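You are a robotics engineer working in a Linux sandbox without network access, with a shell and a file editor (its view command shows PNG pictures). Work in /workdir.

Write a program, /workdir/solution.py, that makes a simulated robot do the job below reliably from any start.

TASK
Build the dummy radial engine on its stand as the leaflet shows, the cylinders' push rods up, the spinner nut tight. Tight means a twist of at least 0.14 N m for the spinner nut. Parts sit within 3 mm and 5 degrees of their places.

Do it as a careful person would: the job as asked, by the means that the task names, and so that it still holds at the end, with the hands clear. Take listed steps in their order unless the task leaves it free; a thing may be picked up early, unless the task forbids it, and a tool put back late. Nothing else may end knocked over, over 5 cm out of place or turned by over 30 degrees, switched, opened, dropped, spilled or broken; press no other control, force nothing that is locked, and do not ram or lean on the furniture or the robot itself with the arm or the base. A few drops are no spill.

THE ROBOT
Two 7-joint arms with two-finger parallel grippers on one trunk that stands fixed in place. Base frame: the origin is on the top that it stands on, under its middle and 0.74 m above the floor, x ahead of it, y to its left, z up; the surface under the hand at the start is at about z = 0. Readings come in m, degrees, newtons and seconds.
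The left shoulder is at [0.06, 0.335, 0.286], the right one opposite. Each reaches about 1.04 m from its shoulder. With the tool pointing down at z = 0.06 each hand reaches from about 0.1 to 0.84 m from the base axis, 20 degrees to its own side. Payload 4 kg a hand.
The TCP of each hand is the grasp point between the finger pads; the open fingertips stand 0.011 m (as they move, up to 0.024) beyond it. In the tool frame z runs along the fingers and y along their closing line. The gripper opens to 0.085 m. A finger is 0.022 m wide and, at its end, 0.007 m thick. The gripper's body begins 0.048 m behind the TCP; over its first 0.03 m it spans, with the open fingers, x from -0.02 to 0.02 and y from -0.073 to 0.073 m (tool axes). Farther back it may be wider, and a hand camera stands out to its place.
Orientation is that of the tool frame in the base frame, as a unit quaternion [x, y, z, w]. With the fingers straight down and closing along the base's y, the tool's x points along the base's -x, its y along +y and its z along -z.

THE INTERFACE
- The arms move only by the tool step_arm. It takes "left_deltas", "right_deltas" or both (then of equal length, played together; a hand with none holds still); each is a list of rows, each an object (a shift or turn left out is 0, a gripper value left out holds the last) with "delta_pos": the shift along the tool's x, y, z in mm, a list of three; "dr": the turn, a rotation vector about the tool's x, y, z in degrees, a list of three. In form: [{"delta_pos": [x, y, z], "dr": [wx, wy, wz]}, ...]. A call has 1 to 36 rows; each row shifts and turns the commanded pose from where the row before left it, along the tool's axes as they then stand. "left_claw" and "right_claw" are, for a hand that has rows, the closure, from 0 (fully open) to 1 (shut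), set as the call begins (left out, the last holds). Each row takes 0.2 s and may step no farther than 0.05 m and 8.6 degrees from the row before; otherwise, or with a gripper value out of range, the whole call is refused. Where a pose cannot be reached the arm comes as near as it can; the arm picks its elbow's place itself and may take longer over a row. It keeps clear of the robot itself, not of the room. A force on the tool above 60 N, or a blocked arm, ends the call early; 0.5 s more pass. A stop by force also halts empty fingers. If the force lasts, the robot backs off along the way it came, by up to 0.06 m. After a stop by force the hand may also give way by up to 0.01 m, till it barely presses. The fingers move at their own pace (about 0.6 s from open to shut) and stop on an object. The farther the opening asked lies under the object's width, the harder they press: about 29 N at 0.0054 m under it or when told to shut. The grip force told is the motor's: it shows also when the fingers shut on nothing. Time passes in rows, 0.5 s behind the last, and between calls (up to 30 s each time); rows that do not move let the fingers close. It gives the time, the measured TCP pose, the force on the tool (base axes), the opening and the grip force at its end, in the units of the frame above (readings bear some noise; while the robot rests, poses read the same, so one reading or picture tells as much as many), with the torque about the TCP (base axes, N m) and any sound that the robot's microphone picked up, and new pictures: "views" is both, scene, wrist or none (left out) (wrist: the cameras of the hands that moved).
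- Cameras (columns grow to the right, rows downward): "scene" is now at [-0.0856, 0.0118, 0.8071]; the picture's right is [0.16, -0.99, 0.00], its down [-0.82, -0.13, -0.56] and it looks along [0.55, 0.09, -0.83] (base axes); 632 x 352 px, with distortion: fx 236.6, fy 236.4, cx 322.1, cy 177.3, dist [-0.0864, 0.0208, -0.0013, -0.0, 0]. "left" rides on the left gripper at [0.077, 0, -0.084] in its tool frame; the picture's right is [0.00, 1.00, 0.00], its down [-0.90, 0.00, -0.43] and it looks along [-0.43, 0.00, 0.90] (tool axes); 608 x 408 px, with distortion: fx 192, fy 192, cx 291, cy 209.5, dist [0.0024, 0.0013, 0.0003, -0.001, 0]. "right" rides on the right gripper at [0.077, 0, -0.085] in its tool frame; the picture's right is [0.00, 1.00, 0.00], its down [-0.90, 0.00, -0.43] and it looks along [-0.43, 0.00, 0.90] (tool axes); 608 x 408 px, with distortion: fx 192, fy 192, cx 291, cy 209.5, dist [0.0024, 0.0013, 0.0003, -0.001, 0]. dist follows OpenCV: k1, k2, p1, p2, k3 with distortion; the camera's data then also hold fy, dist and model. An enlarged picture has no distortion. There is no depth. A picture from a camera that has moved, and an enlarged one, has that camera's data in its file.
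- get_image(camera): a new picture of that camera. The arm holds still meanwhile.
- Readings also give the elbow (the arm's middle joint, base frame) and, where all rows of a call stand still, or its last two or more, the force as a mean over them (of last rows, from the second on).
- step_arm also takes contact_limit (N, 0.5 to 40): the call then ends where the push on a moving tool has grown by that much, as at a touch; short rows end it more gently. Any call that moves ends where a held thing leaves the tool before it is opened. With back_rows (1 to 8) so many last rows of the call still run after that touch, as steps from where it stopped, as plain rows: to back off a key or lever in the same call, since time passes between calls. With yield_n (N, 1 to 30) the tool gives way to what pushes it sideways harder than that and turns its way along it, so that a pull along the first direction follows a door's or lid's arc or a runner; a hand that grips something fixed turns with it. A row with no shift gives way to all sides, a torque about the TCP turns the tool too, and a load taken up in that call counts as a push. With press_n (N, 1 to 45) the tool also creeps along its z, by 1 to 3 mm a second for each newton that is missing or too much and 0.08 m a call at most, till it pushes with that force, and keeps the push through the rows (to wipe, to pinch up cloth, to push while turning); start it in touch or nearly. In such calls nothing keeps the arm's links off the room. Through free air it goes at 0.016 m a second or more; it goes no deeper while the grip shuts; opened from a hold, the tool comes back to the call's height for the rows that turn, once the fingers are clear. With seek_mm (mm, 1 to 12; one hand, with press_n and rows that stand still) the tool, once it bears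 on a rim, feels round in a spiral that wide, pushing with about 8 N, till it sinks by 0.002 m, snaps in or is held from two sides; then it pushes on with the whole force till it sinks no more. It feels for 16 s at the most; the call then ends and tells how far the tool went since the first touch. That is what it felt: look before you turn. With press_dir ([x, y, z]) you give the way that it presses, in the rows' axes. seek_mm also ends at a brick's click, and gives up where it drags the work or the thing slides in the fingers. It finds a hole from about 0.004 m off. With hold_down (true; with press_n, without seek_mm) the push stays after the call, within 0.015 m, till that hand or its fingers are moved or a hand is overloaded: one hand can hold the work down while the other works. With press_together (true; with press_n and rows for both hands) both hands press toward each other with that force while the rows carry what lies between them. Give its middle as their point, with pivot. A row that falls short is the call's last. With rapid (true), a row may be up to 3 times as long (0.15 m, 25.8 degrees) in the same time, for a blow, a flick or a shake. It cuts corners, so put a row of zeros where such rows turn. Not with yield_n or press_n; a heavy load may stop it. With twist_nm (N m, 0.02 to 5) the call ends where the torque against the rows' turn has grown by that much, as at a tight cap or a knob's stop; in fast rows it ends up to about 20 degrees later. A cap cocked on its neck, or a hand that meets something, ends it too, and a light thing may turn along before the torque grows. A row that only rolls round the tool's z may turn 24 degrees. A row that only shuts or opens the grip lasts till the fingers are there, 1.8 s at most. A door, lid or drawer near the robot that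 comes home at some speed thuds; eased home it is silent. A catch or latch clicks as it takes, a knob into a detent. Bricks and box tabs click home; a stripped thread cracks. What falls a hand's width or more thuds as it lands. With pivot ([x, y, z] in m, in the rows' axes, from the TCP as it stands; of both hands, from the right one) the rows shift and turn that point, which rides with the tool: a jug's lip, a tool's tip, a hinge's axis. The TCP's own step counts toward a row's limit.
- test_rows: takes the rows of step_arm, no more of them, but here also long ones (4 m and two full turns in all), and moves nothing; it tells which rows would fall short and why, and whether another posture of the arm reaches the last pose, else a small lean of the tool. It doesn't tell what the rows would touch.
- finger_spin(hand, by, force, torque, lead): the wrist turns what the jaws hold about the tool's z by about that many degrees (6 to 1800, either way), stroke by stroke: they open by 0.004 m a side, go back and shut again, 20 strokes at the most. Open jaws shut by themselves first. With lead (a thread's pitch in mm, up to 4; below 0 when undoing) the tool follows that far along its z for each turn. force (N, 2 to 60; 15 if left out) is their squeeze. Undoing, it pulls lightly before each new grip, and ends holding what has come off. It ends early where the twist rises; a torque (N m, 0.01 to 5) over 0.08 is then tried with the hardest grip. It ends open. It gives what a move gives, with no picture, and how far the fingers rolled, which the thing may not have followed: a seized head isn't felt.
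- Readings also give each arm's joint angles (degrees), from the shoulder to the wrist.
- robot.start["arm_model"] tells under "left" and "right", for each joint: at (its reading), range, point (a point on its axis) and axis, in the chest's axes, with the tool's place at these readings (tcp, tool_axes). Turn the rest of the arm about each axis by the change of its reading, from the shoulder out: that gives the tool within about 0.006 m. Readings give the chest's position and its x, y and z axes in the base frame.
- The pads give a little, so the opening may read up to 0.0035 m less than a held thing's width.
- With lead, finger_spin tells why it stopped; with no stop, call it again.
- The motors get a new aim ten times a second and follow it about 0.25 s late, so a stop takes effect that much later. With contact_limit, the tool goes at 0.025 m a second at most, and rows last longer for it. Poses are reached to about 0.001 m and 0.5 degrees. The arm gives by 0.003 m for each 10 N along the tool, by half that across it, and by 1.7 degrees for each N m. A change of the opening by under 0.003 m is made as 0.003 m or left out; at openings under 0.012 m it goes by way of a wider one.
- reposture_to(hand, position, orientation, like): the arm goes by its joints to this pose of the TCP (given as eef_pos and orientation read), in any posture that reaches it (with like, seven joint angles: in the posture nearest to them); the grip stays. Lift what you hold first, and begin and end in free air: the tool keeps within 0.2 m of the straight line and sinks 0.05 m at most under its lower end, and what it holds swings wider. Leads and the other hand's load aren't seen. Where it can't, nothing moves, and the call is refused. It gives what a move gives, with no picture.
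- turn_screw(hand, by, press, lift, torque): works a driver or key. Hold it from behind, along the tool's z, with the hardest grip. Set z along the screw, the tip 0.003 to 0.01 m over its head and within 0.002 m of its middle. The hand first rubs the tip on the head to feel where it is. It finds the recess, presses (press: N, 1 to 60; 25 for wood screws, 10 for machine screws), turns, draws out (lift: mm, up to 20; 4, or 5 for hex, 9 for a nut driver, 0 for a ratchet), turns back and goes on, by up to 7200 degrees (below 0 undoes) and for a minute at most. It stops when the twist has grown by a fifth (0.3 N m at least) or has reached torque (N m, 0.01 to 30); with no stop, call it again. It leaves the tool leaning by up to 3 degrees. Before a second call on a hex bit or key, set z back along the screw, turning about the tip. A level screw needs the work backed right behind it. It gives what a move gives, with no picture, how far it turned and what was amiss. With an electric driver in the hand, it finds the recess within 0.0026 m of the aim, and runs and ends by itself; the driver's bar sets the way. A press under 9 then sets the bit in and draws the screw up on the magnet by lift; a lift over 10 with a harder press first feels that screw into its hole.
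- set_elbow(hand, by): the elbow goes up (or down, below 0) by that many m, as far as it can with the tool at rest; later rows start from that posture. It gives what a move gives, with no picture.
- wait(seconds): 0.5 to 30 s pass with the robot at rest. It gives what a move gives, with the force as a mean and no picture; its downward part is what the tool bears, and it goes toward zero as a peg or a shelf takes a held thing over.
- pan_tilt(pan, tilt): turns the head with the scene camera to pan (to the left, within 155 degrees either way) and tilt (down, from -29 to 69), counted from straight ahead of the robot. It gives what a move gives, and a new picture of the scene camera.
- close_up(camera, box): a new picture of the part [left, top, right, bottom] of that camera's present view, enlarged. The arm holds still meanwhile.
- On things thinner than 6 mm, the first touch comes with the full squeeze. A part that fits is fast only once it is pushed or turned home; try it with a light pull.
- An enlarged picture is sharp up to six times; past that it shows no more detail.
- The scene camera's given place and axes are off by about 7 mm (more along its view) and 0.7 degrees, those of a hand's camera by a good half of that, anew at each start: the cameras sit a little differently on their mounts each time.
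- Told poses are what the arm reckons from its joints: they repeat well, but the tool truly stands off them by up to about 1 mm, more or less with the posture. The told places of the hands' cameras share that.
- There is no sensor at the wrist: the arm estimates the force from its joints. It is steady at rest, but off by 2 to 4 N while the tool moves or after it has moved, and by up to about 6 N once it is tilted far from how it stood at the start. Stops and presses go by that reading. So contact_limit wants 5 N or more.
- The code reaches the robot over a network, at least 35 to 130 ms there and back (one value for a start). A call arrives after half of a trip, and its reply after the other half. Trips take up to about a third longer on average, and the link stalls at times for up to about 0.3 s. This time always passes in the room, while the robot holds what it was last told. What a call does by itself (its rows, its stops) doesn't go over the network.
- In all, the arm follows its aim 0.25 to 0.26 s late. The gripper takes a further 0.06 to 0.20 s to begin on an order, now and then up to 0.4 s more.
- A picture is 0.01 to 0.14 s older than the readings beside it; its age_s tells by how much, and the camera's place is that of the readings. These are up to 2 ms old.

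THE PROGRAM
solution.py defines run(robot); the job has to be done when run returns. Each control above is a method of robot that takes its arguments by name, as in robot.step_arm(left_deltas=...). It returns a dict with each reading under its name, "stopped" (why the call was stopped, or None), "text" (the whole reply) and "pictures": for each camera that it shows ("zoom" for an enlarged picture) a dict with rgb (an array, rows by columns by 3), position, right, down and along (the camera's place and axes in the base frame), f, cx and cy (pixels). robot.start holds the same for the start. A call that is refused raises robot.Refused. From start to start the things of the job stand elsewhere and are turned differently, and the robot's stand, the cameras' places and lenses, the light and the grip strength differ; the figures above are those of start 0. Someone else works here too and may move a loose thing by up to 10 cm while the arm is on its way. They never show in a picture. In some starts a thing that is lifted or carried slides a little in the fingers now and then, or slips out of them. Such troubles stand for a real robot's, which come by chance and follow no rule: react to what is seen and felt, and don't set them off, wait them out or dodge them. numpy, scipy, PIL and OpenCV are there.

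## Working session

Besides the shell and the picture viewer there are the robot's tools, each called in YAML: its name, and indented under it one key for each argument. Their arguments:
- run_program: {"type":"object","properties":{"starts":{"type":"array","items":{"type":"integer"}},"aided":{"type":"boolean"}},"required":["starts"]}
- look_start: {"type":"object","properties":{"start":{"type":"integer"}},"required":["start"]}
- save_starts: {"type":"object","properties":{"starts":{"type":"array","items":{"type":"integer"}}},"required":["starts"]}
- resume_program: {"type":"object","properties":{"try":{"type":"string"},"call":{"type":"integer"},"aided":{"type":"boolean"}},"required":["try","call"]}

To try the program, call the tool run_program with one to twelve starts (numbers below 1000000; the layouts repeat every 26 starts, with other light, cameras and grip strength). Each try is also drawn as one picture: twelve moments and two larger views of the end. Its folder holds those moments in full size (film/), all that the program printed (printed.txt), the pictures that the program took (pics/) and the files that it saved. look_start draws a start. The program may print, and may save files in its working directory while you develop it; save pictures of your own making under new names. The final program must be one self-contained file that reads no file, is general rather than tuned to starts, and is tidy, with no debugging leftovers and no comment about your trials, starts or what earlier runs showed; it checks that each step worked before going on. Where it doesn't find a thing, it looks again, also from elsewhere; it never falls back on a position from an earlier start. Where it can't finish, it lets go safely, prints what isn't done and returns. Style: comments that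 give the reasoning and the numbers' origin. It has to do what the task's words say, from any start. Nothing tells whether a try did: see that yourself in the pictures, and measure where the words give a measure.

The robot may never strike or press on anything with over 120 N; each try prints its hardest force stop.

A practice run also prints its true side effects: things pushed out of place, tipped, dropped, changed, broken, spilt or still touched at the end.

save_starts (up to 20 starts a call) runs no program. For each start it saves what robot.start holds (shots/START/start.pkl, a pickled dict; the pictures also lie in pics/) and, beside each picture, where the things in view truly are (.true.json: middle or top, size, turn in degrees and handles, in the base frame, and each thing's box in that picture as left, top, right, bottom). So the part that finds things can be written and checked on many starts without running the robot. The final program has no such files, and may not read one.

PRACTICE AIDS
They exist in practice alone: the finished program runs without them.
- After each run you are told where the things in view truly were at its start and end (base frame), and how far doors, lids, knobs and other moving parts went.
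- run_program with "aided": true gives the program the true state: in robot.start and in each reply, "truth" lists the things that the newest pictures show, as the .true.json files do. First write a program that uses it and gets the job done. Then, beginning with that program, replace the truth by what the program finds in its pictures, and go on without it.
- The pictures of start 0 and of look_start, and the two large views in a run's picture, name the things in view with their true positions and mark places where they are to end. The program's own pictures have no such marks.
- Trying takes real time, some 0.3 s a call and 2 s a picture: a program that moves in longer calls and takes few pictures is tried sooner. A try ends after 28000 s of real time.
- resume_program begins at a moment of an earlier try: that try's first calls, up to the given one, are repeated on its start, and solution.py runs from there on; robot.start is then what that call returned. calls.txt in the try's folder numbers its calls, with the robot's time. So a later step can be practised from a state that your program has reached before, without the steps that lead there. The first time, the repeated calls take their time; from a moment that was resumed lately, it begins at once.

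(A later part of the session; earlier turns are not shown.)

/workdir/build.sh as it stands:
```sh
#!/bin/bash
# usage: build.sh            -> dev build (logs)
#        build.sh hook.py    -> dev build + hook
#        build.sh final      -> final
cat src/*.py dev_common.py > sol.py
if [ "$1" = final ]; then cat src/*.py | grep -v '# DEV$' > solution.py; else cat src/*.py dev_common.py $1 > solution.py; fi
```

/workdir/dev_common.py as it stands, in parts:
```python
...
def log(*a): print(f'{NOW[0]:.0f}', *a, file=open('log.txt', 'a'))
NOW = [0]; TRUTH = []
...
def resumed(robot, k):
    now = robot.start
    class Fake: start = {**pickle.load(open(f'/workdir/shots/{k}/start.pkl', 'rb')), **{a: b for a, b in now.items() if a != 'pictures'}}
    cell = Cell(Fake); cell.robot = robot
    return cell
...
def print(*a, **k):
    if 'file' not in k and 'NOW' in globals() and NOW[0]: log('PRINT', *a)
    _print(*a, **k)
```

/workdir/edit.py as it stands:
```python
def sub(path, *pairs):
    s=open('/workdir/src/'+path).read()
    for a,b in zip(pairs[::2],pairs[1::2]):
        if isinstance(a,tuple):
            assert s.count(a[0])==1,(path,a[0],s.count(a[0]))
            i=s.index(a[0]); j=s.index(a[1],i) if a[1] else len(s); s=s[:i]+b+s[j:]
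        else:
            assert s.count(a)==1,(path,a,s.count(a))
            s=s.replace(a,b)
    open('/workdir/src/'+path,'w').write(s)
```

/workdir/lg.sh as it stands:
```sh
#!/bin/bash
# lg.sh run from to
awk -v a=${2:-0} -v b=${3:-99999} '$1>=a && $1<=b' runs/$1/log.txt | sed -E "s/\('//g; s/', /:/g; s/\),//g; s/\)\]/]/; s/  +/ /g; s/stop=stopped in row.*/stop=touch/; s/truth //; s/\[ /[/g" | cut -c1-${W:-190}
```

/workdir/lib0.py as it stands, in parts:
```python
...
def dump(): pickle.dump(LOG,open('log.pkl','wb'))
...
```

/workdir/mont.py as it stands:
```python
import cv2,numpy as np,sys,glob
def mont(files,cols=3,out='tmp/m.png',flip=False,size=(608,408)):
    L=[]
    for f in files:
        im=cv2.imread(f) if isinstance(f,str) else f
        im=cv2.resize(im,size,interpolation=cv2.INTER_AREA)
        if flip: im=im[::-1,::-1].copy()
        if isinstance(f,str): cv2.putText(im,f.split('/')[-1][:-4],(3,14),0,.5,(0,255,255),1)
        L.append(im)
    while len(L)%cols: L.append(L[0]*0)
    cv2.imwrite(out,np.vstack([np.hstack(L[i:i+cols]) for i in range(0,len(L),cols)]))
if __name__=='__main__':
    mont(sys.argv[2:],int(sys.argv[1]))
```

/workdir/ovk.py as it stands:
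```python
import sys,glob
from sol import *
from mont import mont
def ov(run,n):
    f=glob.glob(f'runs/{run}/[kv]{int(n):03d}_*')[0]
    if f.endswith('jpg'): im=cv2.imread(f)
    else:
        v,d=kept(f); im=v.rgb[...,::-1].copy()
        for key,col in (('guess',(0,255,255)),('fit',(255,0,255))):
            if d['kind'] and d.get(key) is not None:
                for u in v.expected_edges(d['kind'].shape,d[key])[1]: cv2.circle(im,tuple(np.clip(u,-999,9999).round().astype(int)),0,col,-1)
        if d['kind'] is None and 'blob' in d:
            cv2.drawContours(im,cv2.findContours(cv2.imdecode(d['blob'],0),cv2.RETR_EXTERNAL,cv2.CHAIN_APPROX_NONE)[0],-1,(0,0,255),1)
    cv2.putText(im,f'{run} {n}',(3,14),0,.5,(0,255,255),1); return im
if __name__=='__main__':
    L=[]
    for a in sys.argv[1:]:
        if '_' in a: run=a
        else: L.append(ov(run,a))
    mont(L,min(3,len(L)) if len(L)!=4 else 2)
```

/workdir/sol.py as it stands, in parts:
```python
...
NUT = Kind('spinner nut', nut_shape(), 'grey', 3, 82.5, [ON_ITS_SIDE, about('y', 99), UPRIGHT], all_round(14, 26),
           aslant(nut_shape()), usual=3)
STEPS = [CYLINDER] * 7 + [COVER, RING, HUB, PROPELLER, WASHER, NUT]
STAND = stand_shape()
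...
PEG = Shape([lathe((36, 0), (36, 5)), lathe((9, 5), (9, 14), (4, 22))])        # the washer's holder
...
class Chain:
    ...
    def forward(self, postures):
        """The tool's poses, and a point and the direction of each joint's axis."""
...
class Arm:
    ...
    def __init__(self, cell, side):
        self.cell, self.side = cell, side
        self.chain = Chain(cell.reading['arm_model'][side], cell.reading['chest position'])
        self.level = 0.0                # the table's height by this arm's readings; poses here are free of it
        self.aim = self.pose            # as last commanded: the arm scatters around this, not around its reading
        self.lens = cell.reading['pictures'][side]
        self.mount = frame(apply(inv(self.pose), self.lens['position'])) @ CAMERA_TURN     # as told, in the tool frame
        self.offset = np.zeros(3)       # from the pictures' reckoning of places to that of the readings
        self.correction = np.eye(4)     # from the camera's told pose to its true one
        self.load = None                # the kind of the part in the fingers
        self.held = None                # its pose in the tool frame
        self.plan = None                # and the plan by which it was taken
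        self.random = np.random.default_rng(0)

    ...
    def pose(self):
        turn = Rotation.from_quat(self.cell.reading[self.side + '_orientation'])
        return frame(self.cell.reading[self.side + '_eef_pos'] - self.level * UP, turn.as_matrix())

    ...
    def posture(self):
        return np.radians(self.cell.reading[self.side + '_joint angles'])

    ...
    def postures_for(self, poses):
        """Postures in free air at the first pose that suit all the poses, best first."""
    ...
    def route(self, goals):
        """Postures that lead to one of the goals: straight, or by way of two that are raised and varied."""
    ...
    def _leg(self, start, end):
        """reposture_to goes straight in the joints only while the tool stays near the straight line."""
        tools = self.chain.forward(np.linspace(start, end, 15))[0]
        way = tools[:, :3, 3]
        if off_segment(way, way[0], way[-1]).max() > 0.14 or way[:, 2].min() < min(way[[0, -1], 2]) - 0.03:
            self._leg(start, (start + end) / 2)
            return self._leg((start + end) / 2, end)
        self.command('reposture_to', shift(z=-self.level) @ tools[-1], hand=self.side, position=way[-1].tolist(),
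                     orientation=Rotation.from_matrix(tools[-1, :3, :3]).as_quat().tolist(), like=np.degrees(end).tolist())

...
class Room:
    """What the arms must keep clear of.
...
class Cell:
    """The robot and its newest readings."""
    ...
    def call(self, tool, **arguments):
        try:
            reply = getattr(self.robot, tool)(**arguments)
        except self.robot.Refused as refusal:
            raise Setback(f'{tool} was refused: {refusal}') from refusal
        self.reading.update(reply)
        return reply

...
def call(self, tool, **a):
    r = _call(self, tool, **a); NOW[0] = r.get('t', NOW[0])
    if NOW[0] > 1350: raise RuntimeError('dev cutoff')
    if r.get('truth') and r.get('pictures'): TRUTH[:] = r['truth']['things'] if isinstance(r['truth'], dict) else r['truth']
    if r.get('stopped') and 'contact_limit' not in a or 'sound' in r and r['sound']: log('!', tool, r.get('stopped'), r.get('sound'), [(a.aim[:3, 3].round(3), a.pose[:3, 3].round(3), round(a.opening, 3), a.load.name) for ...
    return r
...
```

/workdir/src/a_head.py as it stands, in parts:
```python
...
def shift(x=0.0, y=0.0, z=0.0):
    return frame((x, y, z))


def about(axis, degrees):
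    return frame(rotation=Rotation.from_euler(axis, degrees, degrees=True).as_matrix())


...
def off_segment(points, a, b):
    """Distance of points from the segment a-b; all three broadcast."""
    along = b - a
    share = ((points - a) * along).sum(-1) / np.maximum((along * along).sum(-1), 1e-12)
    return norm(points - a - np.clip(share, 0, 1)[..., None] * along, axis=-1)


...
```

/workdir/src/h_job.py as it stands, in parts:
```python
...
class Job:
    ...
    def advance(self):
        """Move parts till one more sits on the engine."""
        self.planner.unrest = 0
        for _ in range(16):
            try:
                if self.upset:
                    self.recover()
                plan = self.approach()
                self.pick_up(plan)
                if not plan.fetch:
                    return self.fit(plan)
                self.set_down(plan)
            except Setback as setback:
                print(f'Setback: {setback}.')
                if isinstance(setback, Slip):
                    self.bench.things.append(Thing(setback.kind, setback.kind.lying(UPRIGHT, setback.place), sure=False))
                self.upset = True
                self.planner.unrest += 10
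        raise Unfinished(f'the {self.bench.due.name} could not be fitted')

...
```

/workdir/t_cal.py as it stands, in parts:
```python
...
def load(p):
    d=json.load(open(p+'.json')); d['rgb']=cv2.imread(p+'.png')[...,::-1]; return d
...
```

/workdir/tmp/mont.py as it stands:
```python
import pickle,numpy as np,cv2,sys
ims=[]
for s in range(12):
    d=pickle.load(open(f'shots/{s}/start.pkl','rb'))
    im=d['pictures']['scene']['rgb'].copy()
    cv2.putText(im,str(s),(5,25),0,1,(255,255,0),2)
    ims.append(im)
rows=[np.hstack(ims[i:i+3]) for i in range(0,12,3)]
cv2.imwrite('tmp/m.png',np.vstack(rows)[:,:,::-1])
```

View /workdir/runs/020_start45/film.png

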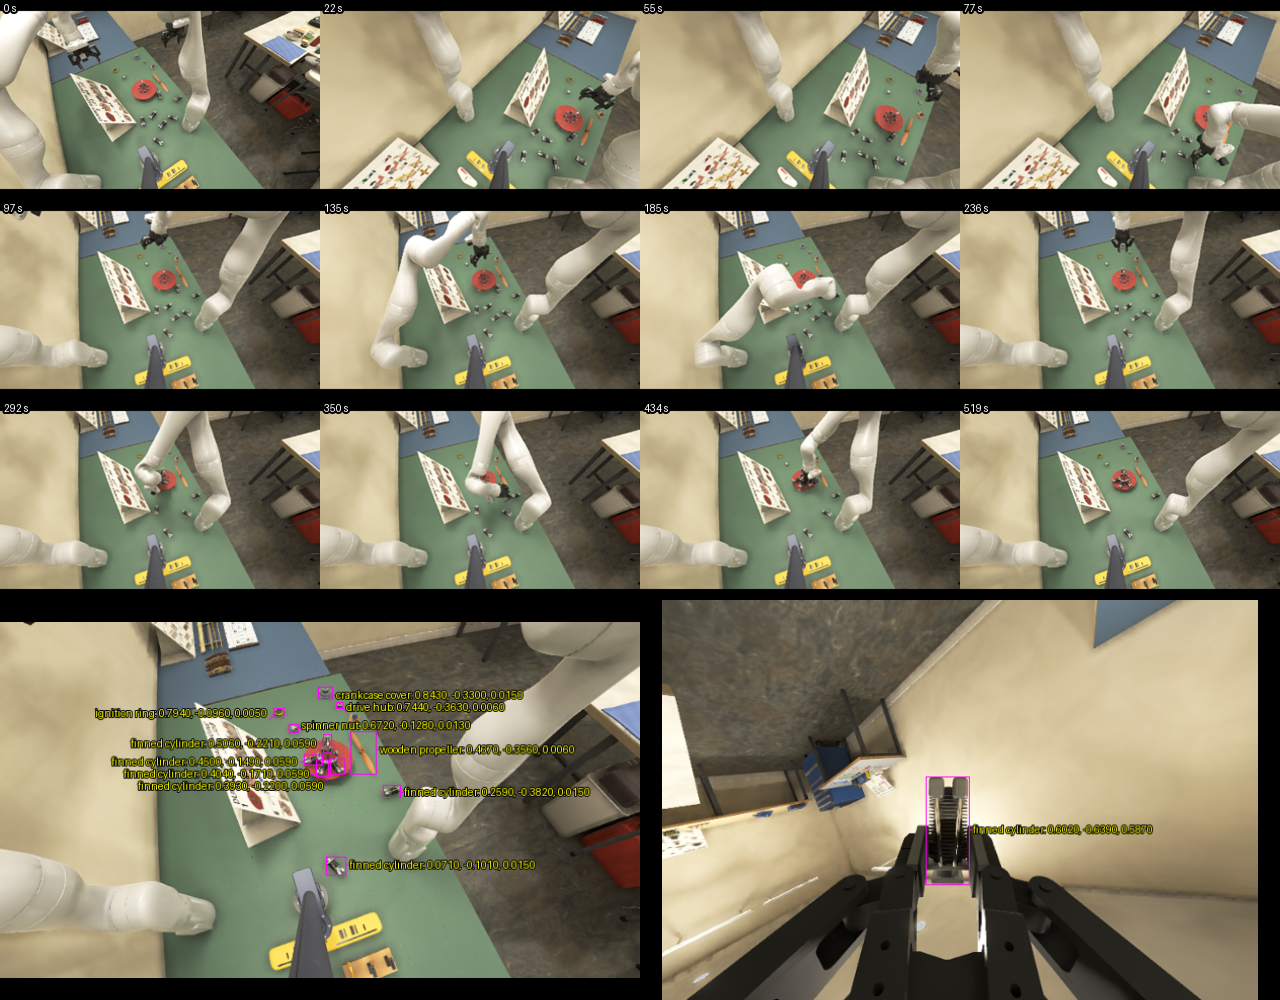

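```bash
cd /workdir && grep -c refused runs/01*/log.txt | grep -v ":0"; head -3 runs/020_start6/log.txt | cut -c1-220; python - <<'EOF'
import pickle,numpy as np
s=pickle.load(open('shots/6/start.pkl','rb')); print(s['arm_model']['left']['range'])
EOF
cat >> dev_common.py <<'EOF'
# ---- snapshots
import sys, io
CALLS = [0]
_consts = lambda: {**{'K' + k.name: k for k in STEPS}, **{'S' + k.name: k.shape for k in STEPS}, 'PEG': PEG, 'STAND': STAND}
class _P(pickle.Pickler):
    def persistent_id(self, o):
        if o is ROBOT[0]: return 'robot'
        if isinstance(o, (Kind, Shape)): return next((n for n, v in _consts().items() if v is o), None)
        if isinstance(o, (Job, Cell, Arm, Head, Bench, Planner, Room, Thing, Plan, Grasp, Chain)): return None
    def reducer_override(self, o):
        if isinstance(o, type) and o.__name__ in ('Job', 'Cell', 'Arm', 'Head', 'Bench', 'Planner', 'Room', 'Thing', 'Plan', 'Grasp', 'Chain', 'Shape'):
            return eval, ('__import__("builtins")._CLS["%s"]' % o.__name__,)
        return NotImplemented
class _U(pickle.Unpickler):
    def persistent_load(self, n): return ROBOT[0] if n == 'robot' else _consts()[n]
ROBOT = [object()]
def snapshot(job):
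    ROBOT[0] = job.cell.robot
    try:
        with open(f's{CALLS[0]:03d}.pkl', 'wb') as f: _P(f).dump(job)
    except Exception as e: log('snapshot failed', repr(e))
def restore(path, robot=None):
    import builtins
    builtins._CLS = globals()
    class Dead: Refused = ValueError
    ROBOT[0] = robot or Dead
    job = _U(open(path, 'rb')).load()
    NOW[0] = job.cell.reading['t']
    if robot: job.cell.reading.update({a: b for a, b in robot.start.items() if a != 'arm_model'})
    return job
_call2 = Cell.call
def call2(self, tool, **a):
    try: r = _call2(self, tool, **a)
    except Setback:
        if tool == 'reposture_to': log('REFUSED', a['hand'], self.reading[a['hand'] + '_joint angles'], np.round(a['like'], 1).tolist(), 'other', self.reading[{'left': 'right', 'right': 'left'}[a['hand']] + '_joint angles'])
        raise
    CALLS[0] += 1
    return r
Cell.call = call2
EOF
python - <<'EOF'
from edit import sub
sub('h_job.py', "            try:\n                if self.upset:", "            snapshot(self)  # DEV\n            try:\n                if self.upset:")
EOF
cat > h1.py <<'EOF'
def run(robot):
    cell = resumed(robot, 6); NOW[0] = 1
    cell.room = Room(shift(.45, .207, .043) @ about('z', -90), shift(.43, -.07, 0) @ about('z', -1) @ shift(y=.0965), about('z', 180), [(-1.2, -0.44), (0.3, 0.45)])
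    arm = cell.arms[0]
    print(np.degrees(arm.posture), np.degrees(cell.arms[1].posture), arm.pose.round(3))
    arm.load = NUT; arm.held = inv(arm.pose) @ shift(.631, .149, .08) @ about('z', -111)
    for turn in range(0, 360, 30):
        home = shift(.45, .207, .043 + .0825) @ about('z', turn) @ inv(arm.held)
        end = home @ about('z', 170)
        goals = arm.postures_for([shift(z=.19 - .1255) @ home, home, end, end @ shift(z=-.07)])
        if len(goals):
            path = arm.route(goals)
            print(turn, len(goals), [np.degrees(p).round() for p in path[1:]])
            tool = arm.chain.forward(path[1][None])[0][0]
            print(robot.test_rows(left_deltas=[{'delta_pos': [0, 0, 0]}])['text'][:0])
EOF
./build.sh h1.py
```

```text
4 leaflet 1.5
51 calibrated left [0.95, 0.95, 0.92, 0.85, 0.95, 0.95] [-0.    1.02  0.  ] [ 76.81  -0.07 -83.75] [[-0.48  2.22 -1.18] [-0.03  0.13 -0.19]] [[450.21 207.37  42.8 ] [  0.05  -0.02 -89.85]] 0.52
55 leaflet 1.44 [[ 8.8  13.44 -0.  ] [ 0.  0. -3.]]
[[-175.0, 175.0], [-126.0, 126.0], [-175.0, 175.0], [2.0, 145.0], [-175.0, 175.0], [-117.0, 117.0], [-175.0, 175.0]]
```

resume_program:
  try: "020_start6"
  call: 404

```text
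start 6: the program ran to its end; ended at 636 s after 12 calls; force stops 0; side effects: radial nut is still touched; picture: runs/021_start6/film.png
truly, at the start (base frame, m): finned cylinder middle [0.596, 0.264, 0.015], turned -47.0 degrees; finned cylinder middle [0.785, 0.066, 0.015], turned -3.0 degrees; finned cylinder middle [0.396, 0.351, 0.015], turned -151.0 degrees; finned cylinder middle [0.534, 0.096, 0.015], turned 94.0 degrees; finned cylinder middle [0.808, 0.248, 0.015], turned 81.0 degrees; finned cylinder middle [0.613, 0.178, 0.015], turned 126.0 degrees; finned cylinder middle [0.731, 0.264, 0.015], turned 42.0 degrees; crankcase cover middle [0.297, 0.291, 0.015], turned 72.0 degrees; ignition ring middle [0.328, 0.116, 0.005], turned 19.0 degrees; drive hub middle [0.296, 0.209, 0.006], turned 81.0 degrees; wooden propeller middle [0.622, 0.349, 0.006], turned -167.0 degrees; propeller washer middle [0.158, 0.314, 0.016], turned -157.0 degrees; spinner nut middle [0.146, 0.141, 0.013], turned -126.0 degrees; leaflet middle [0.43, -0.07, 0.133], turned 179.0 degrees
truly, at the end (base frame, m): finned cylinder middle [0.496, 0.171, 0.059], turned -38.0 degrees; finned cylinder middle [0.507, 0.22, 0.059], turned 13.0 degrees; finned cylinder middle [0.405, 0.17, 0.059], turned -141.0 degrees; finned cylinder middle [0.425, 0.26, 0.059], turned 116.0 degrees; finned cylinder middle [0.45, 0.148, 0.059], turned -90.0 degrees; finned cylinder middle [0.393, 0.22, 0.059], turned 167.0 degrees; finned cylinder middle [0.476, 0.26, 0.059], turned 64.0 degrees; crankcase cover middle [0.45, 0.207, 0.083], turned 72.0 degrees; ignition ring middle [0.45, 0.207, 0.087], turned 20.0 degrees; drive hub middle [0.45, 0.207, 0.104], turned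 82.0 degrees; wooden propeller middle [0.45, 0.207, 0.116], turned -179.0 degrees; propeller washer middle [0.45, 0.207, 0.124], turned -127.0 degrees; spinner nut middle [0.631, 0.148, 0.097], turned 54.0 degrees; leaflet middle [0.43, -0.07, 0.133], turned 179.0 degrees; long wing middle [1.018, 0.007, 0.017], turned 180.0 degrees
[  9.9  50.6 -16.   67.5  13.8  63.8  84.3] [  7.4  -0.2   7.4  90.2   0.1  20.1 131.9] [[-0.353 -0.936  0.001  0.63 ]
 [-0.936  0.353  0.003  0.149]
 [-0.003  0.001 -1.     0.107]
 [ 0.     0.     0.     1.   ]]
0 25 [array([ 17.,  19.,  -0., 101.,  -0.,  60., -18.])]

30 26 [array([ 17.,  19.,  -0., 101.,  -0.,  60., -48.])]

60 24 [array([ 17.,  19.,  -0., 101.,  -0.,  60., -77.])]

90 24 [array([  17.,   19.,   -0.,  101.,   -0.,   60., -107.])]

120 26 [array([  17.,   19.,   -0.,  101.,   -0.,   60., -138.])]

150 24 [array([  17.,   19.,   -0.,  101.,    0.,   60., -168.])]

180 22 [array([  67.,   26.,   74.,   95.,  -26.,   78., -170.]), array([  64.,   31.,   70.,  103.,  -31.,   69., -165.])]

210 21 [array([  -4.,   22.,  -30.,  100., -168.,  -61.,  -60.])]

240 19 [array([  -4.,   22.,  -29.,  100., -168.,  -61.,  -90.])]

270 19 [array([  -4.,   22.,  -29.,  100., -168.,  -61., -120.])]

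300 21 [array([-18.,  28., -51., 100.,  24.,  64.,  19.])]

330 20 [array([ 17.,  19.,   0., 101.,  -0.,  60.,  12.])]
```

```bash
cd /workdir && cat > h1.py <<'EOF'
def run(robot):
    cell = resumed(robot, 6); NOW[0] = 1
    cell.room = Room(shift(.45, .207, .043) @ about('z', -90), shift(.43, -.07, 0) @ about('z', -1) @ shift(y=.0965), about('z', 180), [(-1.2, -0.44), (0.3, 0.45)])
    arm = cell.arms[0]
    def go(q):
        T = arm.chain.forward(q[None])[0][0]
        line = arm.chain.forward(np.linspace(arm.posture, q, 30))[0]; way = line[:, :3, 3]
        info = f'to {np.degrees(q).round()} stray {off_segment(way, way[0], way[-1]).max():.3f} sink {min(way[[0,-1],2]) - way[:,2].min():.3f} tilt {np.degrees(np.arccos(-line[[0,-1],2,2])).round()} max {np.degrees(np.arccos(-line[:,2,2])).max():.0f}'
        try:
            t = cell.reading['t']
            cell.call('reposture_to', hand='left', position=T[:3, 3].tolist(), orientation=Rotation.from_matrix(T[:3, :3]).as_quat().tolist(), like=np.degrees(q).tolist())
            print('OK ', info, np.degrees(arm.posture).round(), round(cell.reading['t'] - t, 1)); return True
        except Setback as e:
            print('REF', info); return False
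    a = arm.posture
    b = np.radians([-4., 22., -30., 100., -168., -61., 0])
    for share in (.5, .4, .3, .25, .2, .125):
        if go(a + share * (b - a)): break
    for s in (.3, .4, .45, .5, .55, .6, .75, 1):
        if s > share: go(a + s * (b - a))
EOF
./build.sh h1.py
```

```text
(no output)
```

resume_program:
  try: "020_start6"
  call: 404

```text
start 6: the program ran to its end; ended at 650 s after 8 calls; force stops 0; side effects: radial nut is still touched; picture: runs/022_start6/film.png
truly, at the start (base frame, m): finned cylinder middle [0.596, 0.264, 0.015], turned -47.0 degrees; finned cylinder middle [0.785, 0.066, 0.015], turned -3.0 degrees; finned cylinder middle [0.396, 0.351, 0.015], turned -151.0 degrees; finned cylinder middle [0.534, 0.096, 0.015], turned 94.0 degrees; finned cylinder middle [0.808, 0.248, 0.015], turned 81.0 degrees; finned cylinder middle [0.613, 0.178, 0.015], turned 126.0 degrees; finned cylinder middle [0.731, 0.264, 0.015], turned 42.0 degrees; crankcase cover middle [0.297, 0.291, 0.015], turned 72.0 degrees; ignition ring middle [0.328, 0.116, 0.005], turned 19.0 degrees; drive hub middle [0.296, 0.209, 0.006], turned 81.0 degrees; wooden propeller middle [0.622, 0.349, 0.006], turned -167.0 degrees; propeller washer middle [0.158, 0.314, 0.016], turned -157.0 degrees; spinner nut middle [0.146, 0.141, 0.013], turned -126.0 degrees; leaflet middle [0.43, -0.07, 0.133], turned 179.0 degrees
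truly, at the end (base frame, m): finned cylinder middle [0.496, 0.171, 0.059], turned -38.0 degrees; finned cylinder middle [0.507, 0.22, 0.059], turned 13.0 degrees; finned cylinder middle [0.405, 0.17, 0.059], turned -141.0 degrees; finned cylinder middle [0.425, 0.26, 0.059], turned 116.0 degrees; finned cylinder middle [0.45, 0.148, 0.059], turned -90.0 degrees; finned cylinder middle [0.393, 0.22, 0.059], turned 167.0 degrees; finned cylinder middle [0.476, 0.26, 0.059], turned 64.0 degrees; crankcase cover middle [0.45, 0.207, 0.083], turned 72.0 degrees; ignition ring middle [0.45, 0.207, 0.087], turned 20.0 degrees; wooden propeller middle [0.45, 0.207, 0.116], turned -179.0 degrees; propeller washer middle [0.45, 0.207, 0.124], turned -127.0 degrees; spinner nut middle [0.451, 0.201, 0.208], turned -45.0 degrees; leaflet middle [0.43, -0.07, 0.133], turned 179.0 degrees; washer peg middle [0.158, 0.314, 0.011], turned -157.0 degrees
REF to [  3.  36. -23.  84. -77.   1.  42.] stray 0.114 sink 0.000 tilt [ 0. 63.] max 63
OK  to [  4.  39. -22.  80. -59.  14.  51.] stray 0.078 sink 0.000 tilt [ 0. 60.] max 60 [  4.  39. -22.  80. -57.  14.  48.] 5.8
OK  to [  4.  38. -22.  82. -68.   8.  46.] stray 0.002 sink 0.000 tilt [60. 62.] max 62 [  4.  38. -21.  82. -72.   8.  50.] 1.3
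OK  to [  3.  36. -23.  84. -77.   1.  42.] stray 0.001 sink 0.000 tilt [63. 63.] max 63 [  3.  36. -23.  84. -77.   1.  42.] 1.2
OK  to [  2.  35. -24.  85. -86.  -5.  38.] stray 0.001 sink 0.000 tilt [63. 62.] max 63 [  4.  34. -21.  86. -86.  -3.  37.] 1.2
OK  to [  2.  33. -24.  87. -95. -11.  34.] stray 0.002 sink 0.000 tilt [62. 59.] max 62 [  1.  34. -26.  87. -96. -12.  34.] 1.2
OK  to [  -1.   29.  -26.   92. -123.  -30.   21.] stray 0.011 sink 0.000 tilt [59. 44.] max 59 [  -1.   29.  -28.   92. -122.  -31.   20.] 2.4
OK  to [  -4.   22.  -30.  100. -168.  -61.    0.] stray 0.031 sink 0.000 tilt [44.  0.] max 44 [  -6.   22.  -32.  100. -167.  -61.   -1.] 3.3
```

```bash
cd /workdir && ./lg.sh 020_start3 50 260 | grep -v "glide margin" | cut -c1-165 | head -64
```

```text
52 calibrated left [0.95, 0.96, 0.86, 0.93, 0.96, 0.95] [0.71 0.39 0. ] [76.78 -0. -83.66] [[0.65 0.07 2.4 ] [0.05 0.04 0.1 ]] [[399.41 157.65 43.14] [0.01 0.05 -89.
56 leaflet 1.57 [[-0. -0. 0.] [0. 0. -1.]]
56 survey 1 13
56 found 2 drive hub yaw -0 up 1.00 m 2.64 [0.324 0.06 0.006] [dri:3.54 spi:3.18 spi:2.31] drive hu d=[-1. 1.2 -0. ] yaw 173.0 tilt 0
56 found 3 propeller yaw 158 up 1.00 m 2.06 [0.433 0.278 0.006] [pro:2.96 cyl:1.62] wooden p d=[-1. 0.9 0. ] yaw 158.0 tilt 0
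56 found 4 cylinder yaw -128 up 1.00 m 2.18 [0.553 0.099 0.015] [cyl:3.08 spi:2.22 spi:2.2] finned c d=[-1.6 1.4 0.4] yaw -128.0 tilt 0
56 found 5 cover yaw 0 up 1.00 m 2.32 [0.219 0.141 0.015] [cov:3.22 spi:1.57 spi:1.5] crankcas d=[-1. 0.2 -0. ] yaw 136.0 tilt 0
56 found 6 washer yaw -0 up 1.00 m 2.45 [0.256 0.307 0.016] [was:3.15 spi:2.07 was:1.92] propelle d=[-1.5 0.7 -0. ] yaw 149.0 tilt 0
56 found 7 spinner nut yaw 52 up 0.00 m 1.96 [0.341 0.372 0.013] [spi:2.86 spi:2.51 dri:2.51] spinner d=[-1.8 1.2 -0. ] yaw 75.0 tilt 90
56 found 8 cylinder yaw 66 up 1.00 m 2.16 [0.616 0.226 0.015] [cyl:3.06 spi:2.36 spi:2.34] finned c d=[-1.3 1.7 0.4] yaw 65.0 tilt 0
56 found 9 cylinder yaw 86 up 1.00 m 2.07 [0.707 0.297 0.015] [cyl:2.97 spi:2.17 spi:2.17] finned c d=[-1.9 1.9 0.4] yaw 85.0 tilt 0
56 found 10 cylinder yaw 90 up 1.00 m 1.96 [0.6 0.37 0.015] [cyl:2.86 spi:2.5 spi:2.48] finned c d=[-1.3 1.8 0.4] yaw 89.0 tilt 0
56 found 11 cylinder yaw 23 up 1.00 m 2.09 [0.701 0.116 0.015] [cyl:2.99 spi:2.57 spi:2.48] finned c d=[-0.9 1.5 0.4] yaw 23.0 tilt 0
56 found 12 cylinder yaw 159 up 1.00 m 2.15 [0.796 0.193 0.015] [cyl:3.05 spi:2.51 spi:2.44] finned c d=[-2. 1.5 0.4] yaw 159.0 tilt 0
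56 found 13 cylinder yaw -148 up 1.00 m 2.20 [0.862 0.271 0.015] [cyl:3.1 spi:2.56 spi:2.53] finned c d=[-2.3 0.9 0.4] yaw -147.0 tilt 0
56 found 14 None [0.965 0.015 0.012] [] finned c d=[167.4 -177.5 -3. ] yaw 159.0 tilt 0
76 head 0.64 [-0.3 -2.3 0. ]
76 survey 15 1
76 found 16 ignition ring yaw 0 up 1.00 m 2.48 [0.053 0.191 0.005] [ign:3.38] ignition d=[-1.4 -0.3 0. ] yaw -111.0 tilt 0
87 survey 17 1
87 found 18 ignition ring yaw 0 up 1.00 m 2.41 [0.054 0.191 0.005] [ign:3.31 ign:3.31] ignition d=[-0.4 0.1 0. ] yaw -111.0 tilt 0
87 PLAN drive hub left [0.324 0.06 0.006] span 26 leans [0.] play 0.016 cost 61 fetch 
98 survey 19 1
98 found 20 drive hub yaw 0 up 1.00 m 2.54 [0.325 0.061 0.006] [dri:3.44 dri:3.25 spi:2.63] drive hu d=[-0.3 1.6 -0. ] yaw 173.0 tilt 0
104 shut z=25.9 off=[[0.3 0.14 0.18] [-0.11 0.2 -0. ]] F=[0.1 1.4 1.6] w=24.1 stop=None
109 held 21 drive hub 1.56 [[-0.61 0.18 -0.06] [0.01 0.02 0. ]] w=24.1 drive hu d=[0. 0.3 0. ] yaw 173.0 tilt 0
112 set down z=25.8 off=[[0.19 0.19 -1.78] [-0.2 0.16 0.1 ]] F=[0.1 1.8 4.8] w=24.1 stop=None
115 PLAN propeller left [0.433 0.278 0.006] span 22 leans [-0.] play 0.016 cost 101 fetch 
123 survey 22 1
123 found 23 propeller yaw 158 up 1.00 m 2.62 [0.434 0.278 0.006] [pro:3.52 pro:3.32] wooden p d=[-0.3 1. -0. ] yaw 158.0 tilt 0
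130 shut z=30.7 off=[[0.22 0.46 -4.4 ] [0.16 0.2 0.04]] F=[-1.5 0.9 10. ] w=9.1 stop=None
130 PRINT Setback: the fingers missed the propeller.
138 gone drive hub [0.6 0.06 0.006]
138 survey 24 0
138 PLAN cylinder left [0.616 0.226 0.015] span 26 leans [0.] play 0.016 cost 8 
148 survey 25 1
148 found 26 propeller yaw 63 up 1.00 m 1.56 [0.65 0.307 0.006] [pro:2.25 cyl:1.82 cyl:1.45] wooden p d=[0.8 4.4 -17. ] yaw -120.0 tilt 21
148 found 27 None [0.599 0.21 0.012] [spi:2.11 cyl:2.03 spi:1.95] finned c d=[-18.3 -15.1 -3. ] yaw 65.0 tilt 0
158 survey 28 1
158 found 29 None [0.636 0.279 0.012] [pro:2.13 pro:2.13 cyl:1.63] wooden p d=[-12.7 -23.9 -11. ] yaw -120.0 tilt 21
158 PLAN cylinder left [0.701 0.116 0.015] span 26 leans [-0.] play 0.016 cost 5 
168 survey 30 2
168 found 31 cylinder yaw 22 up 1.00 m 2.50 [0.702 0.115 0.015] [cyl:3.4 cyl:3.22 spi:2.22] finned c d=[-0.1 0.5 0.4] yaw 23.0 tilt 0
168 found 32 drive hub yaw -0 up 1.00 m 2.11 [0.6 0.06 0.006] [dri:3.01 spi:2.26 spi:2.09] drive hu d=[-0.6 0.3 -0. ] yaw 173.0 tilt 0
175 shut z=29.2 off=[[0.12 0.14 -0.39] [0. 0. -0.06]] F=[1.3 3.1 1.1] w=25.9 stop=None
181 held 33 cylinder 1.45 [[0.21 0.27 0.27] [0.03 0.48 -0.02]] w=25.9 finned c d=[-0. 0.6 0.4] yaw 14.0 tilt 0
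187 depth [[-0.04 -0.51 0.58] [-0.16 -0.11 -0.17]] [1.9 2.3 2.3] True
189 FITTED 34 cylinder 0.88 [[-0.01 -0.14 0.11] [0.23 -0.49 -0.06]] finned c d=[0.5 0.8 0.3] yaw 13.0 tilt 0
191 PLAN cylinder left [0.707 0.297 0.015] span 26 leans [0.] play 0.016 cost 2 
197 survey 35 2
197 found 36 cylinder yaw 84 up 1.00 m 2.45 [0.708 0.297 0.015] [cyl:3.35 cyl:3.02 spi:2.27] finned c d=[-0.8 1.7 0.4] yaw 85.0 tilt 0
197 found 37 None [0.665 0.336 0.012] [pro:2.3] wooden p d=[15.8 32.9 -11. ] yaw -120.0 tilt 21
204 shut z=29.2 off=[[0.05 -0.13 -0.39] [-0.09 -0.24 0.03]] F=[1.6 1.6 1.7] w=25.9 stop=None
210 held 38 cylinder 1.4 [[-0.59 0.26 0.24] [0.03 0.65 -0.15]] w=25.9 finned c d=[-0.1 0.5 0.4] yaw 65.0 tilt 0
216 depth [[-0.23 -0.35 0.87] [-0.06 0.07 -0.2 ]] [0.4 1.9 2.4] True
218 FITTED 39 cylinder 0.8 [[-0.1 0.39 -0.03] [0.47 -0.27 -0.43]] finned c d=[-0.3 1.4 0.3] yaw 64.0 tilt 0
220 PLAN cylinder left [0.6 0.37 0.015] span 26 leans [0.] play 0.016 cost 1 
224 survey 40 2
224 found 41 cylinder yaw 89 up 1.00 m 2.40 [0.601 0.37 0.015] [cyl:3.3 cyl:3.11 spi:2.2] finned c d=[-0.2 1.8 0.4] yaw 89.0 tilt 0
224 found 42 None [0.68 0.368 0.012] [] wooden p d=[31.1 65.2 -11. ] yaw -120.0 tilt 21
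231 shut z=29.0 off=[[-0.38 -0.23 -0.19] [-0. -0.16 0.01]] F=[0. 2.5 1. ] w=25.9 stop=None
238 held 43 cylinder 1.41 [[-0.21 0.14 0.13] [-0.01 0.37 -0.1 ]] w=25.9 finned c d=[-0.4 0.6 0.2] yaw 116.0 tilt 0
244 depth [[-0.64 -0.19 0.79] [0.2 0.16 0.2 ]] [0.7 1.9 1.8] True
246 FITTED 44 cylinder 0.8 [[-0.31 -0.15 -0.18] [-0.31 -0.53 0.43]] finned c d=[-1.1 1.4 0.3] yaw 116.0 tilt 0
```

```bash
cd /workdir && for r in 8 45 7; do echo == $r; grep -B9 -A1 "PRINT Setback: the [a-z ]*\(does not\|slipped\|met\)\|was stopped" runs/020_start$r/log.txt | grep -v "glide margin\|survey\| found " | sed -E "s/  +/ /g; s/stop=stopped in row.*/stop=touch/; s/truth //; s/\[ /[/g" | cut -c1-230; done
```

```text
== 8
220 shut z=28.2 off=[[-0.21 0.23 0.57] [0.16 0. -0.03]] F=[0.3 -1.8 1.5] w=25.5 stop=None
226 held 40 cylinder 1.35 [[-1.5 -0.09 -0.34] [0. -0.58 0.17]] w=25.5 finned c d=[0.9 0.9 -0.7] yaw -90.0 tilt 0
230 depth [[-0.09 0.39 20.47] [0.08 0.33 0.15]] [-0.2 -0.2 1.3] False
231 held 41 cylinder 1.39 [[0.05 -0.02 -0.09] [0.02 -0.09 0.07]] w=25.5 finned c d=[1.9 0.7 -1.3] yaw -90.0 tilt 1
235 depth [[-0.96 0.35 20.17] [-0.22 -0.23 0. ]] [-0.1 -1.9 1.9] False
237 held 42 cylinder 1.41 [[0.08 -0.08 -0.11] [0.01 -0.06 0.18]] w=25.5 finned c d=[1.2 1.3 -1.3] yaw -90.0 tilt 0
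240 depth [[-0.12 -0.37 20.59] [0.28 0.32 -0.1 ]] [0.1 -1.3 8.9] False
241 PRINT Setback: the cylinder does not go on.
249 held 43 cylinder 1.36 [[1.34 0.03 0.55] [0.03 1.01 -0.05]] w=25.5 finned c d=[1.2 -0. 0.8] yaw -87.0 tilt 0
--
299 held 50 cylinder 1.36 [[-0.09 -0.05 -0.33] [0.03 -0.41 -0.24]] w=25.5 finned c d=[-0.1 0. -1.1] yaw 116.0 tilt 0
305 depth [[0.3 0.34 -0.7 ] [0.09 0.13 -0.15]] [-0.5 -1.9 5.1] True
307 FITTED 51 cylinder 0.78 [[-0.01 0.67 -0.04] [0.44 -0.17 -0.88]] finned c d=[0.8 -0.7 0.3] yaw 115.0 tilt 0
309 PLAN cylinder left [0.542 0.147 0.015] span 26 leans [15.] play 0.008 cost 31 
334 shut z=30.8 off=[[0.12 -0.03 0.03] [-0.11 0.13 0.11]] F=[-1.3 -0.8 1. ] w=25.5 stop=None
338 ! reposture_to stopped (left hand): the held thing left the tool; the commanded pose is now the measured one None [(array([0.541, 0.141, 0.111]), array([0.523, 0.134, 0.139]), 0.0, 'cylinder')]
338 PRINT Setback: the cylinder slipped out.
--
440 shut z=41.3 off=[[0.15 0.08 -0.55] [0. 0. -0.05]] F=[0.2 -0.9 3.3] w=30.0 stop=None
460 held 68 cover 1.44 [[-0.18 0.05 0.23] [-0.06 -0.06 0. ]] w=30.0 crankcas d=[0.5 0. 0.7] yaw 10.0 tilt 0
465 depth [[-0.03 -0.14 57.12] [-0.23 -0.02 -0.28]] [-0.1 -3.3 1.3] False
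466 held 69 cover 1.45 [[-0.09 0.01 0.12] [0. -0.01 0. ]] w=30.0 crankcas d=[0.8 -0.5 0.4] yaw 11.0 tilt 1
471 depth [[-0.27 -0.1 56.4 ] [0.36 0.15 0.2 ]] [-0.2 -1.4 0. ] False
473 held 70 cover 1.47 [[-0.04 -0.01 0.04] [0.01 -0.01 -0. ]] w=30.0 crankcas d=[0.7 -0.5 -0.1] yaw 11.0 tilt 0
478 depth [[-0.21 0.4 56.86] [-0.15 0.07 0.2 ]] [0.6 -2.8 2.1] False
479 PRINT Setback: the cover does not go on.
488 held 71 cover 1.43 [[0.03 -0. -0.03] [0.02 0.01 0. ]] w=29.6 crankcas d=[0.6 -1.2 0.8] yaw 8.0 tilt 0
== 45
278 shut z=31.4 off=[[-0.25 -0.34 -0.32] [0.07 -0.12 -0.05]] F=[-1.8 -1. 0.6] w=25.7 stop=None
286 held 40 cylinder 1.07 [[5.98 -0.06 -2.7 ] [-0.1 0.76 -0.14]] w=25.7 finned c d=[-4.9 4. 3.2] yaw 141.0 tilt 0
288 depth [[1.36 0.33 27.13] [-0. 0. -0.11]] [-0.9 -0.3 1.6] False
290 held 41 cylinder 1.2 [[0.16 -0.02 0.83] [0.02 0.83 0.04]] w=25.7 finned c d=[-4.3 4. 3.3] yaw 141.0 tilt 1
292 depth [[2.05 -0.84 26.46] [-0.18 0.61 0.11]] [-0.6 -0.9 9.6] False
294 held 42 cylinder 1.3 [[0.11 0.01 0.33] [0.01 0.17 0. ]] w=25.7 finned c d=[-3.9 4.6 2.4] yaw 141.0 tilt 2
296 depth [[1.9 -0.84 26.1 ] [-0.02 -0.01 0.1 ]] [-0.1 -0.7 1.4] False
297 PRINT Setback: the cylinder does not go on.
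306 held 43 cylinder 1.34 [[-0.21 0.08 0.23] [-0.07 -0.09 -0.12]] w=25.7 finned c d=[-1.3 5.4 2.6] yaw 106.0 tilt 1
== 7
254 PRINT Setback: the fingers missed the propeller.
260 PLAN cylinder left [0.611 0.106 0.015] span 26 leans [0.] play 0.016 cost 12 
286 shut z=28.9 off=[[0.25 0.1 -0.13] [0.09 0.07 0.11]] F=[0.9 0.8 -0.8] w=25.6 stop=None
288 ! step_arm stopped in row 5 (left hand): the held thing left the tool; the commanded pose is now the measured one None [(array([0.61 , 0.105, 0.029]), array([0.61 , 0.105, 0.094]), 0.0, 'cylinder')]
288 PRINT Setback: the cylinder slipped out.
294 gone cylinder [0.694 0.343 0.015]
--
560 shut z=25.9 off=[[0.47 0.05 -0.5 ] [0.13 0.07 0.18]] F=[-2.5 1.5 0.6] w=44.3 stop=None
568 held 87 ignition ring 1.52 [[0.66 0.07 0.45] [0. 0.03 0. ]] w=44.3 ignition d=[0.4 0.5 1. ] yaw -150.0 tilt 0
573 depth [[-0.29 0.15 1.34] [0.04 0.03 -0.29]] [-2.8 2.8 1.1] True
576 FITTED 88 ignition ring 0.88 [[-0.34 -1.28 0.64] [0.3 0.08 0.03]] ignition d=[0.4 0.8 -0.5] yaw -150.0 tilt 0
577 PLAN drive hub left [0.214 0.244 0.006] span 26 leans [30.] play 0.016 cost 56 
588 PRINT Setback: the fingers met something beside the drive hub.
595 PLAN drive hub left [0.208 0.245 0.006] span 26 leans [30.] play 0.016 cost 54 
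609 shut z=30.0 off=[[0.31 0.81 -1.77] [-0.23 -0.11 0.04]] F=[0.4 1.2 5.6] w=0.0 stop=None
609 PRINT Setback: the fingers missed the drive hub.
612 ! step_arm stopped in row 2 (left hand): the held thing left the tool; the commanded pose is now the measured one None []
612 PRINT Setback: the left arm was stopped: stopped in row 2 (left hand): the held thing left the tool; the commanded pose is now the measured one.
618 gone propeller [0.243 0.173 0.006]
--
726 PLAN spinner nut left [0.6 0.21 0.013] span 26 leans [-30. 60.] play 0.016 cost 121 fetch 
731 PLAN spinner nut left [0.597 0.206 0.013] span 26 leans [0.] play 0.016 cost 181 fetch 
746 shut z=25.6 off=[[-0.14 -0.3 0.23] [0.06 0.22 -0.08]] F=[0.5 0.9 0.4] w=25.2 stop=None
750 ! reposture_to stopped (left hand): the held thing left the tool; the commanded pose is now the measured one None [(array([0.597, 0.206, 0.106]), array([0.6 , 0.207, 0.123]), 0.0, 'spinner nut')]
750 PRINT Setback: the spinner nut slipped out.
```

```bash
cd /workdir && for r in 54 8 64; do echo == $r; grep -i "spinner\|Not fin" runs/020_start$r/log.txt | sed -E "s/\('//g; s/', /:/g; s/\),//g; s/\)\]/]/; s/  +/ /g; s/truth //; s/\[ /[/g" | cut -c1-170 | uniq -f1 | head -22; done; python ovk.py 020_start45 40 020_start8 40 020_start3 23; ls runs/020_start41/pics
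```

```text
== 54
54 found 6 spinner nut yaw -160 up -0.16 m 1.56 [0.272 0.188 0.013] [spi:2.46 cyl:2.43 spi:2.26] finned c d=[11.5 15.3 -2.3] yaw 35.0 tilt 0
54 found 9 spinner nut yaw 1 up -0.16 m 1.90 [0.756 0.198 0.013] [spi:2.8 spi:2.8 spi:2.61] spinner d=[1.1 -2.4 -0.3] yaw -163.0 tilt 90
90 found 21 spinner nut yaw -179 up 0.00 m 1.73 [0.755 0.197 0.013] [spi:2.63 spi:2.49 spi:2.44] spinner d=[-0.4 -3.1 -0. ] yaw -163.0 tilt 90
470 PLAN spinner nut left [0.755 0.197 0.013] span 26 leans [-30. 60.] play 0.016 cost 126 fetch 
483 found 80 spinner nut yaw -169 up 0.00 m 2.22 [0.754 0.2 0.013] [spi:3.12 spi:2.69 spi:2.58] spinner d=[-0.9 -0.1 -0. ] yaw -163.0 tilt 90
509 held 81 spinner nut 1.25 [[-0.33 0.08 -0.49] [-0.01 0.03 -0.01]] w=25.9 spinner d=[-0.2 -0.5 0.8] yaw -128.0 tilt 0
515 PLAN spinner nut left [0.39 -0. 0.016] span 26 leans [0.] play 0.016 cost 2 
521 found 83 None [0.387 -0.003 0.012] [spi:2.36 spi:2.15 spi:1.88] spinner d=[-3. -2.8 -5. ] yaw -128.0 tilt 0
529 found 86 spinner nut yaw -0 up 1.00 m 1.74 [0.389 -0.001 0.017] [spi:2.64 spi:2.32] spinner d=[-1.5 -1. -0.5] yaw -128.0 tilt 0
529 found 88 None [-0.01 -0.164 0.012] [] spinner d=[-399.8 -163.7 -5. ] yaw -128.0 tilt 0
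536 found 90 None [0.391 0. 0.012] [spi:2.26 spi:2.21] spinner d=[1.2 0.1 -5. ] yaw -128.0 tilt 0
538 found 92 None [0.391 -0. 0.012] [spi:2.31] spinner d=[1. -0.2 -5. ] yaw -128.0 tilt 0
547 found 95 spinner nut yaw 0 up 1.00 m 1.73 [0.39 0. 0.017] [spi:2.63 spi:2.05] spinner d=[-0.1 0.1 -0.5] yaw -128.0 tilt 0
547 found 96 None [-0.097 -0.074 0.012] [] spinner d=[-487. -74.1 -5. ] yaw -128.0 tilt 0
547 found 97 None [-0.228 -0.078 0.012] [spi:1.75 spi:1.65 spi:1.43] spinner d=[-618.4 -78.4 -5. ] yaw -128.0 tilt 0
547 found 98 None [-0.097 -0.074 0.012] [] spinner d=[-486.6 -74.1 -5. ] yaw -128.0 tilt 0
552 found 100 spinner nut yaw 0 up 1.00 m 1.72 [0.39 0. 0.017] [spi:2.62 spi:2.27] spinner d=[0. 0.1 -0.5] yaw -128.0 tilt 0
552 PLAN spinner nut left [0.39 0. 0.017] span 26 leans [0.] play 0.016 cost 4 
557 found 102 None [0.386 -0.003 0.012] [spi:2.37 spi:2.21 spi:1.95] spinner d=[-3.6 -2.6 -5. ] yaw -128.0 tilt 0
567 found 105 spinner nut yaw -0 up 1.00 m 1.74 [0.389 -0.001 0.017] [spi:2.64 spi:2.33] spinner d=[-1.4 -1. -0.5] yaw -128.0 tilt 0
567 found 107 None [-0.01 -0.164 0.012] [] spinner d=[-399.8 -163.7 -5. ] yaw -128.0 tilt 0
575 found 109 None [0.391 0. 0.012] [spi:2.21 spi:2.2 spi:1.96] spinner d=[1. 0.2 -5. ] yaw -128.0 tilt 0
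== 8
51 found 2 drive hub yaw 108 up 0.00 m 1.91 [0.288 0.13 0.013] [dri:2.48 spi:2.47 dri:2.43] spinner d=[1.6 -0.2 0. ] yaw -172.0 tilt 90
51 found 4 spinner nut yaw 150 up -0.16 m 1.99 [0.15 0.136 0.013] [spi:2.7 spi:2.64 spi:2.44] crankcas d=[3.4 -23.2 -2.3] yaw 11.0 tilt 0
70 found 16 None [0.318 0.132 0.012] [cyl:2.11 cyl:2.01 cyl:1.95] spinner d=[31.5 1.5 -1. ] yaw -172.0 tilt 90
670 found 95 spinner nut yaw -160 up -0.16 m 1.56 [0.301 0.134 0.013] [spi:1.93 spi:1.87 spi:1.66] spinner d=[15.1 4.3 -0.3] yaw -172.0 tilt 90
677 found 97 None [0.06 -0.098 0.012] [spi:2.15 spi:1.92 spi:1.89] spinner d=[-225.7 -228.5 -1. ] yaw -172.0 tilt 90
714 found 118 None [0.067 0.101 0.012] [spi:1.99 spi:1.98 spi:1.93] spinner d=[-218.6 -29.1 -1. ] yaw -172.0 tilt 90
714 PRINT Not finished: no spinner nut can be found and reached. Still to be fitted: spinner nut.
== 64
56 found 2 spinner nut yaw -90 up -0.00 m 1.83 [0.375 -0.288 0.013] [spi:2.73 spi:2.59 spi:2.3] spinner d=[1. 1.1 -0. ] yaw 88.0 tilt 90
74 found 15 spinner nut yaw -89 up -0.00 m 1.92 [0.374 -0.289 0.013] [spi:2.82 spi:2.61 spi:2.54] spinner d=[0.2 0.4 -0. ] yaw 88.0 tilt 90
114 PLAN spinner nut right [0.374 -0.289 0.013] span 34 leans [15.] play 0.016 cost 205 fetch drawn
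128 found 25 spinner nut yaw -99 up -0.00 m 1.84 [0.376 -0.289 0.013] [spi:2.74 spi:2.57 spi:2.51] spinner d=[2. -0.3 -0. ] yaw 88.0 tilt 90
147 held 26 spinner nut 1.03 [[-0.66 -0.04 -0.17] [0. 0. 0.]] w=34.3 spinner d=[0.4 1.3 0.5] yaw -44.0 tilt 90
406 gone spinner nut [0.15 0.12 0.013]
406 found 60 spinner nut yaw -1 up -0.16 m 1.79 [0.151 0.121 0.013] [spi:2.69 spi:2.44 dri:2.25] spinner d=[2. -0.6 0.7] yaw 119.0 tilt 99
406 found 61 None [-0.09 -0.15 0.012] [] spinner d=[-238.5 -271.7 0. ] yaw 119.0 tilt 99
415 found 63 spinner nut yaw 0 up 1.00 m 1.63 [0.152 0.123 0.016] [spi:2.53 dri:2.45 spi:2.31] spinner d=[3.5 1. 4.5] yaw 119.0 tilt 99
601 PLAN spinner nut right [0.152 0.123 0.016] span 26 leans [0.] play 0.016 cost 5 
610 found 93 spinner nut yaw -5 up -0.16 m 1.51 [0.15 0.123 0.013] [spi:2.41 spi:2.39 spi:2.3] spinner d=[0.8 1.4 0.7] yaw 119.0 tilt 99
610 PLAN spinner nut right [0.15 0.123 0.013] span 26 leans [60. -39.] play 0.016 cost 131 fetch 
625 PLAN spinner nut right [0.15 0.123 0.013] span 26 leans [60. -39.] play 0.016 cost 137 fetch 
631 PLAN spinner nut right [0.15 0.123 0.013] span 26 leans [60. -39.] play 0.016 cost 140 fetch 
638 PLAN spinner nut right [0.15 0.123 0.013] span 26 leans [60. -39.] play 0.016 cost 139 fetch 
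654 found 95 spinner nut yaw -1 up -0.16 m 2.21 [0.148 0.123 0.013] [spi:3.11 spi:2.64 spi:2.59] spinner d=[-1.3 0.6 0.7] yaw 119.0 tilt 99
654 PLAN spinner nut right [0.148 0.123 0.013] span 26 leans [-0.] play 0.016 cost 187 fetch 
684 found 97 spinner nut yaw -9 up -0.16 m 1.75 [0.148 0.122 0.013] [spi:2.65 spi:2.53 spi:2.42] spinner d=[-0.6 -0.4 0.7] yaw 119.0 tilt 99
694 held 98 spinner nut 1.01 [[1.46 0.02 0.07] [-0. 0.02 0. ]] w=25.2 spinner d=[-0.4 0.2 0.8] yaw 113.0 tilt 99
700 PLAN spinner nut right [0.15 0.12 0.013] span 26 leans [0.] play 0.016 cost 138 fetch 
703 found 100 spinner nut yaw -9 up -0.16 m 1.95 [0.151 0.12 0.013] [spi:2.85 spi:2.7 spi:2.63] spinner d=[-0.2 0.2 0.7] yaw 111.0 tilt 99
703 PLAN spinner nut right [0.151 0.12 0.013] span 26 leans [-45. 54.] play 0.016 cost 134 fetch 
000_left.json
000_left.png
000_right.json
000_right.png
000_scene.json
000_scene.png
001_scene.json
001_scene.png
002_scene.json
002_scene.png
003_scene.json
003_scene.png
004_scene.json
004_scene.png
005_scene.json
005_scene.png
006_scene.json
006_scene.png
```

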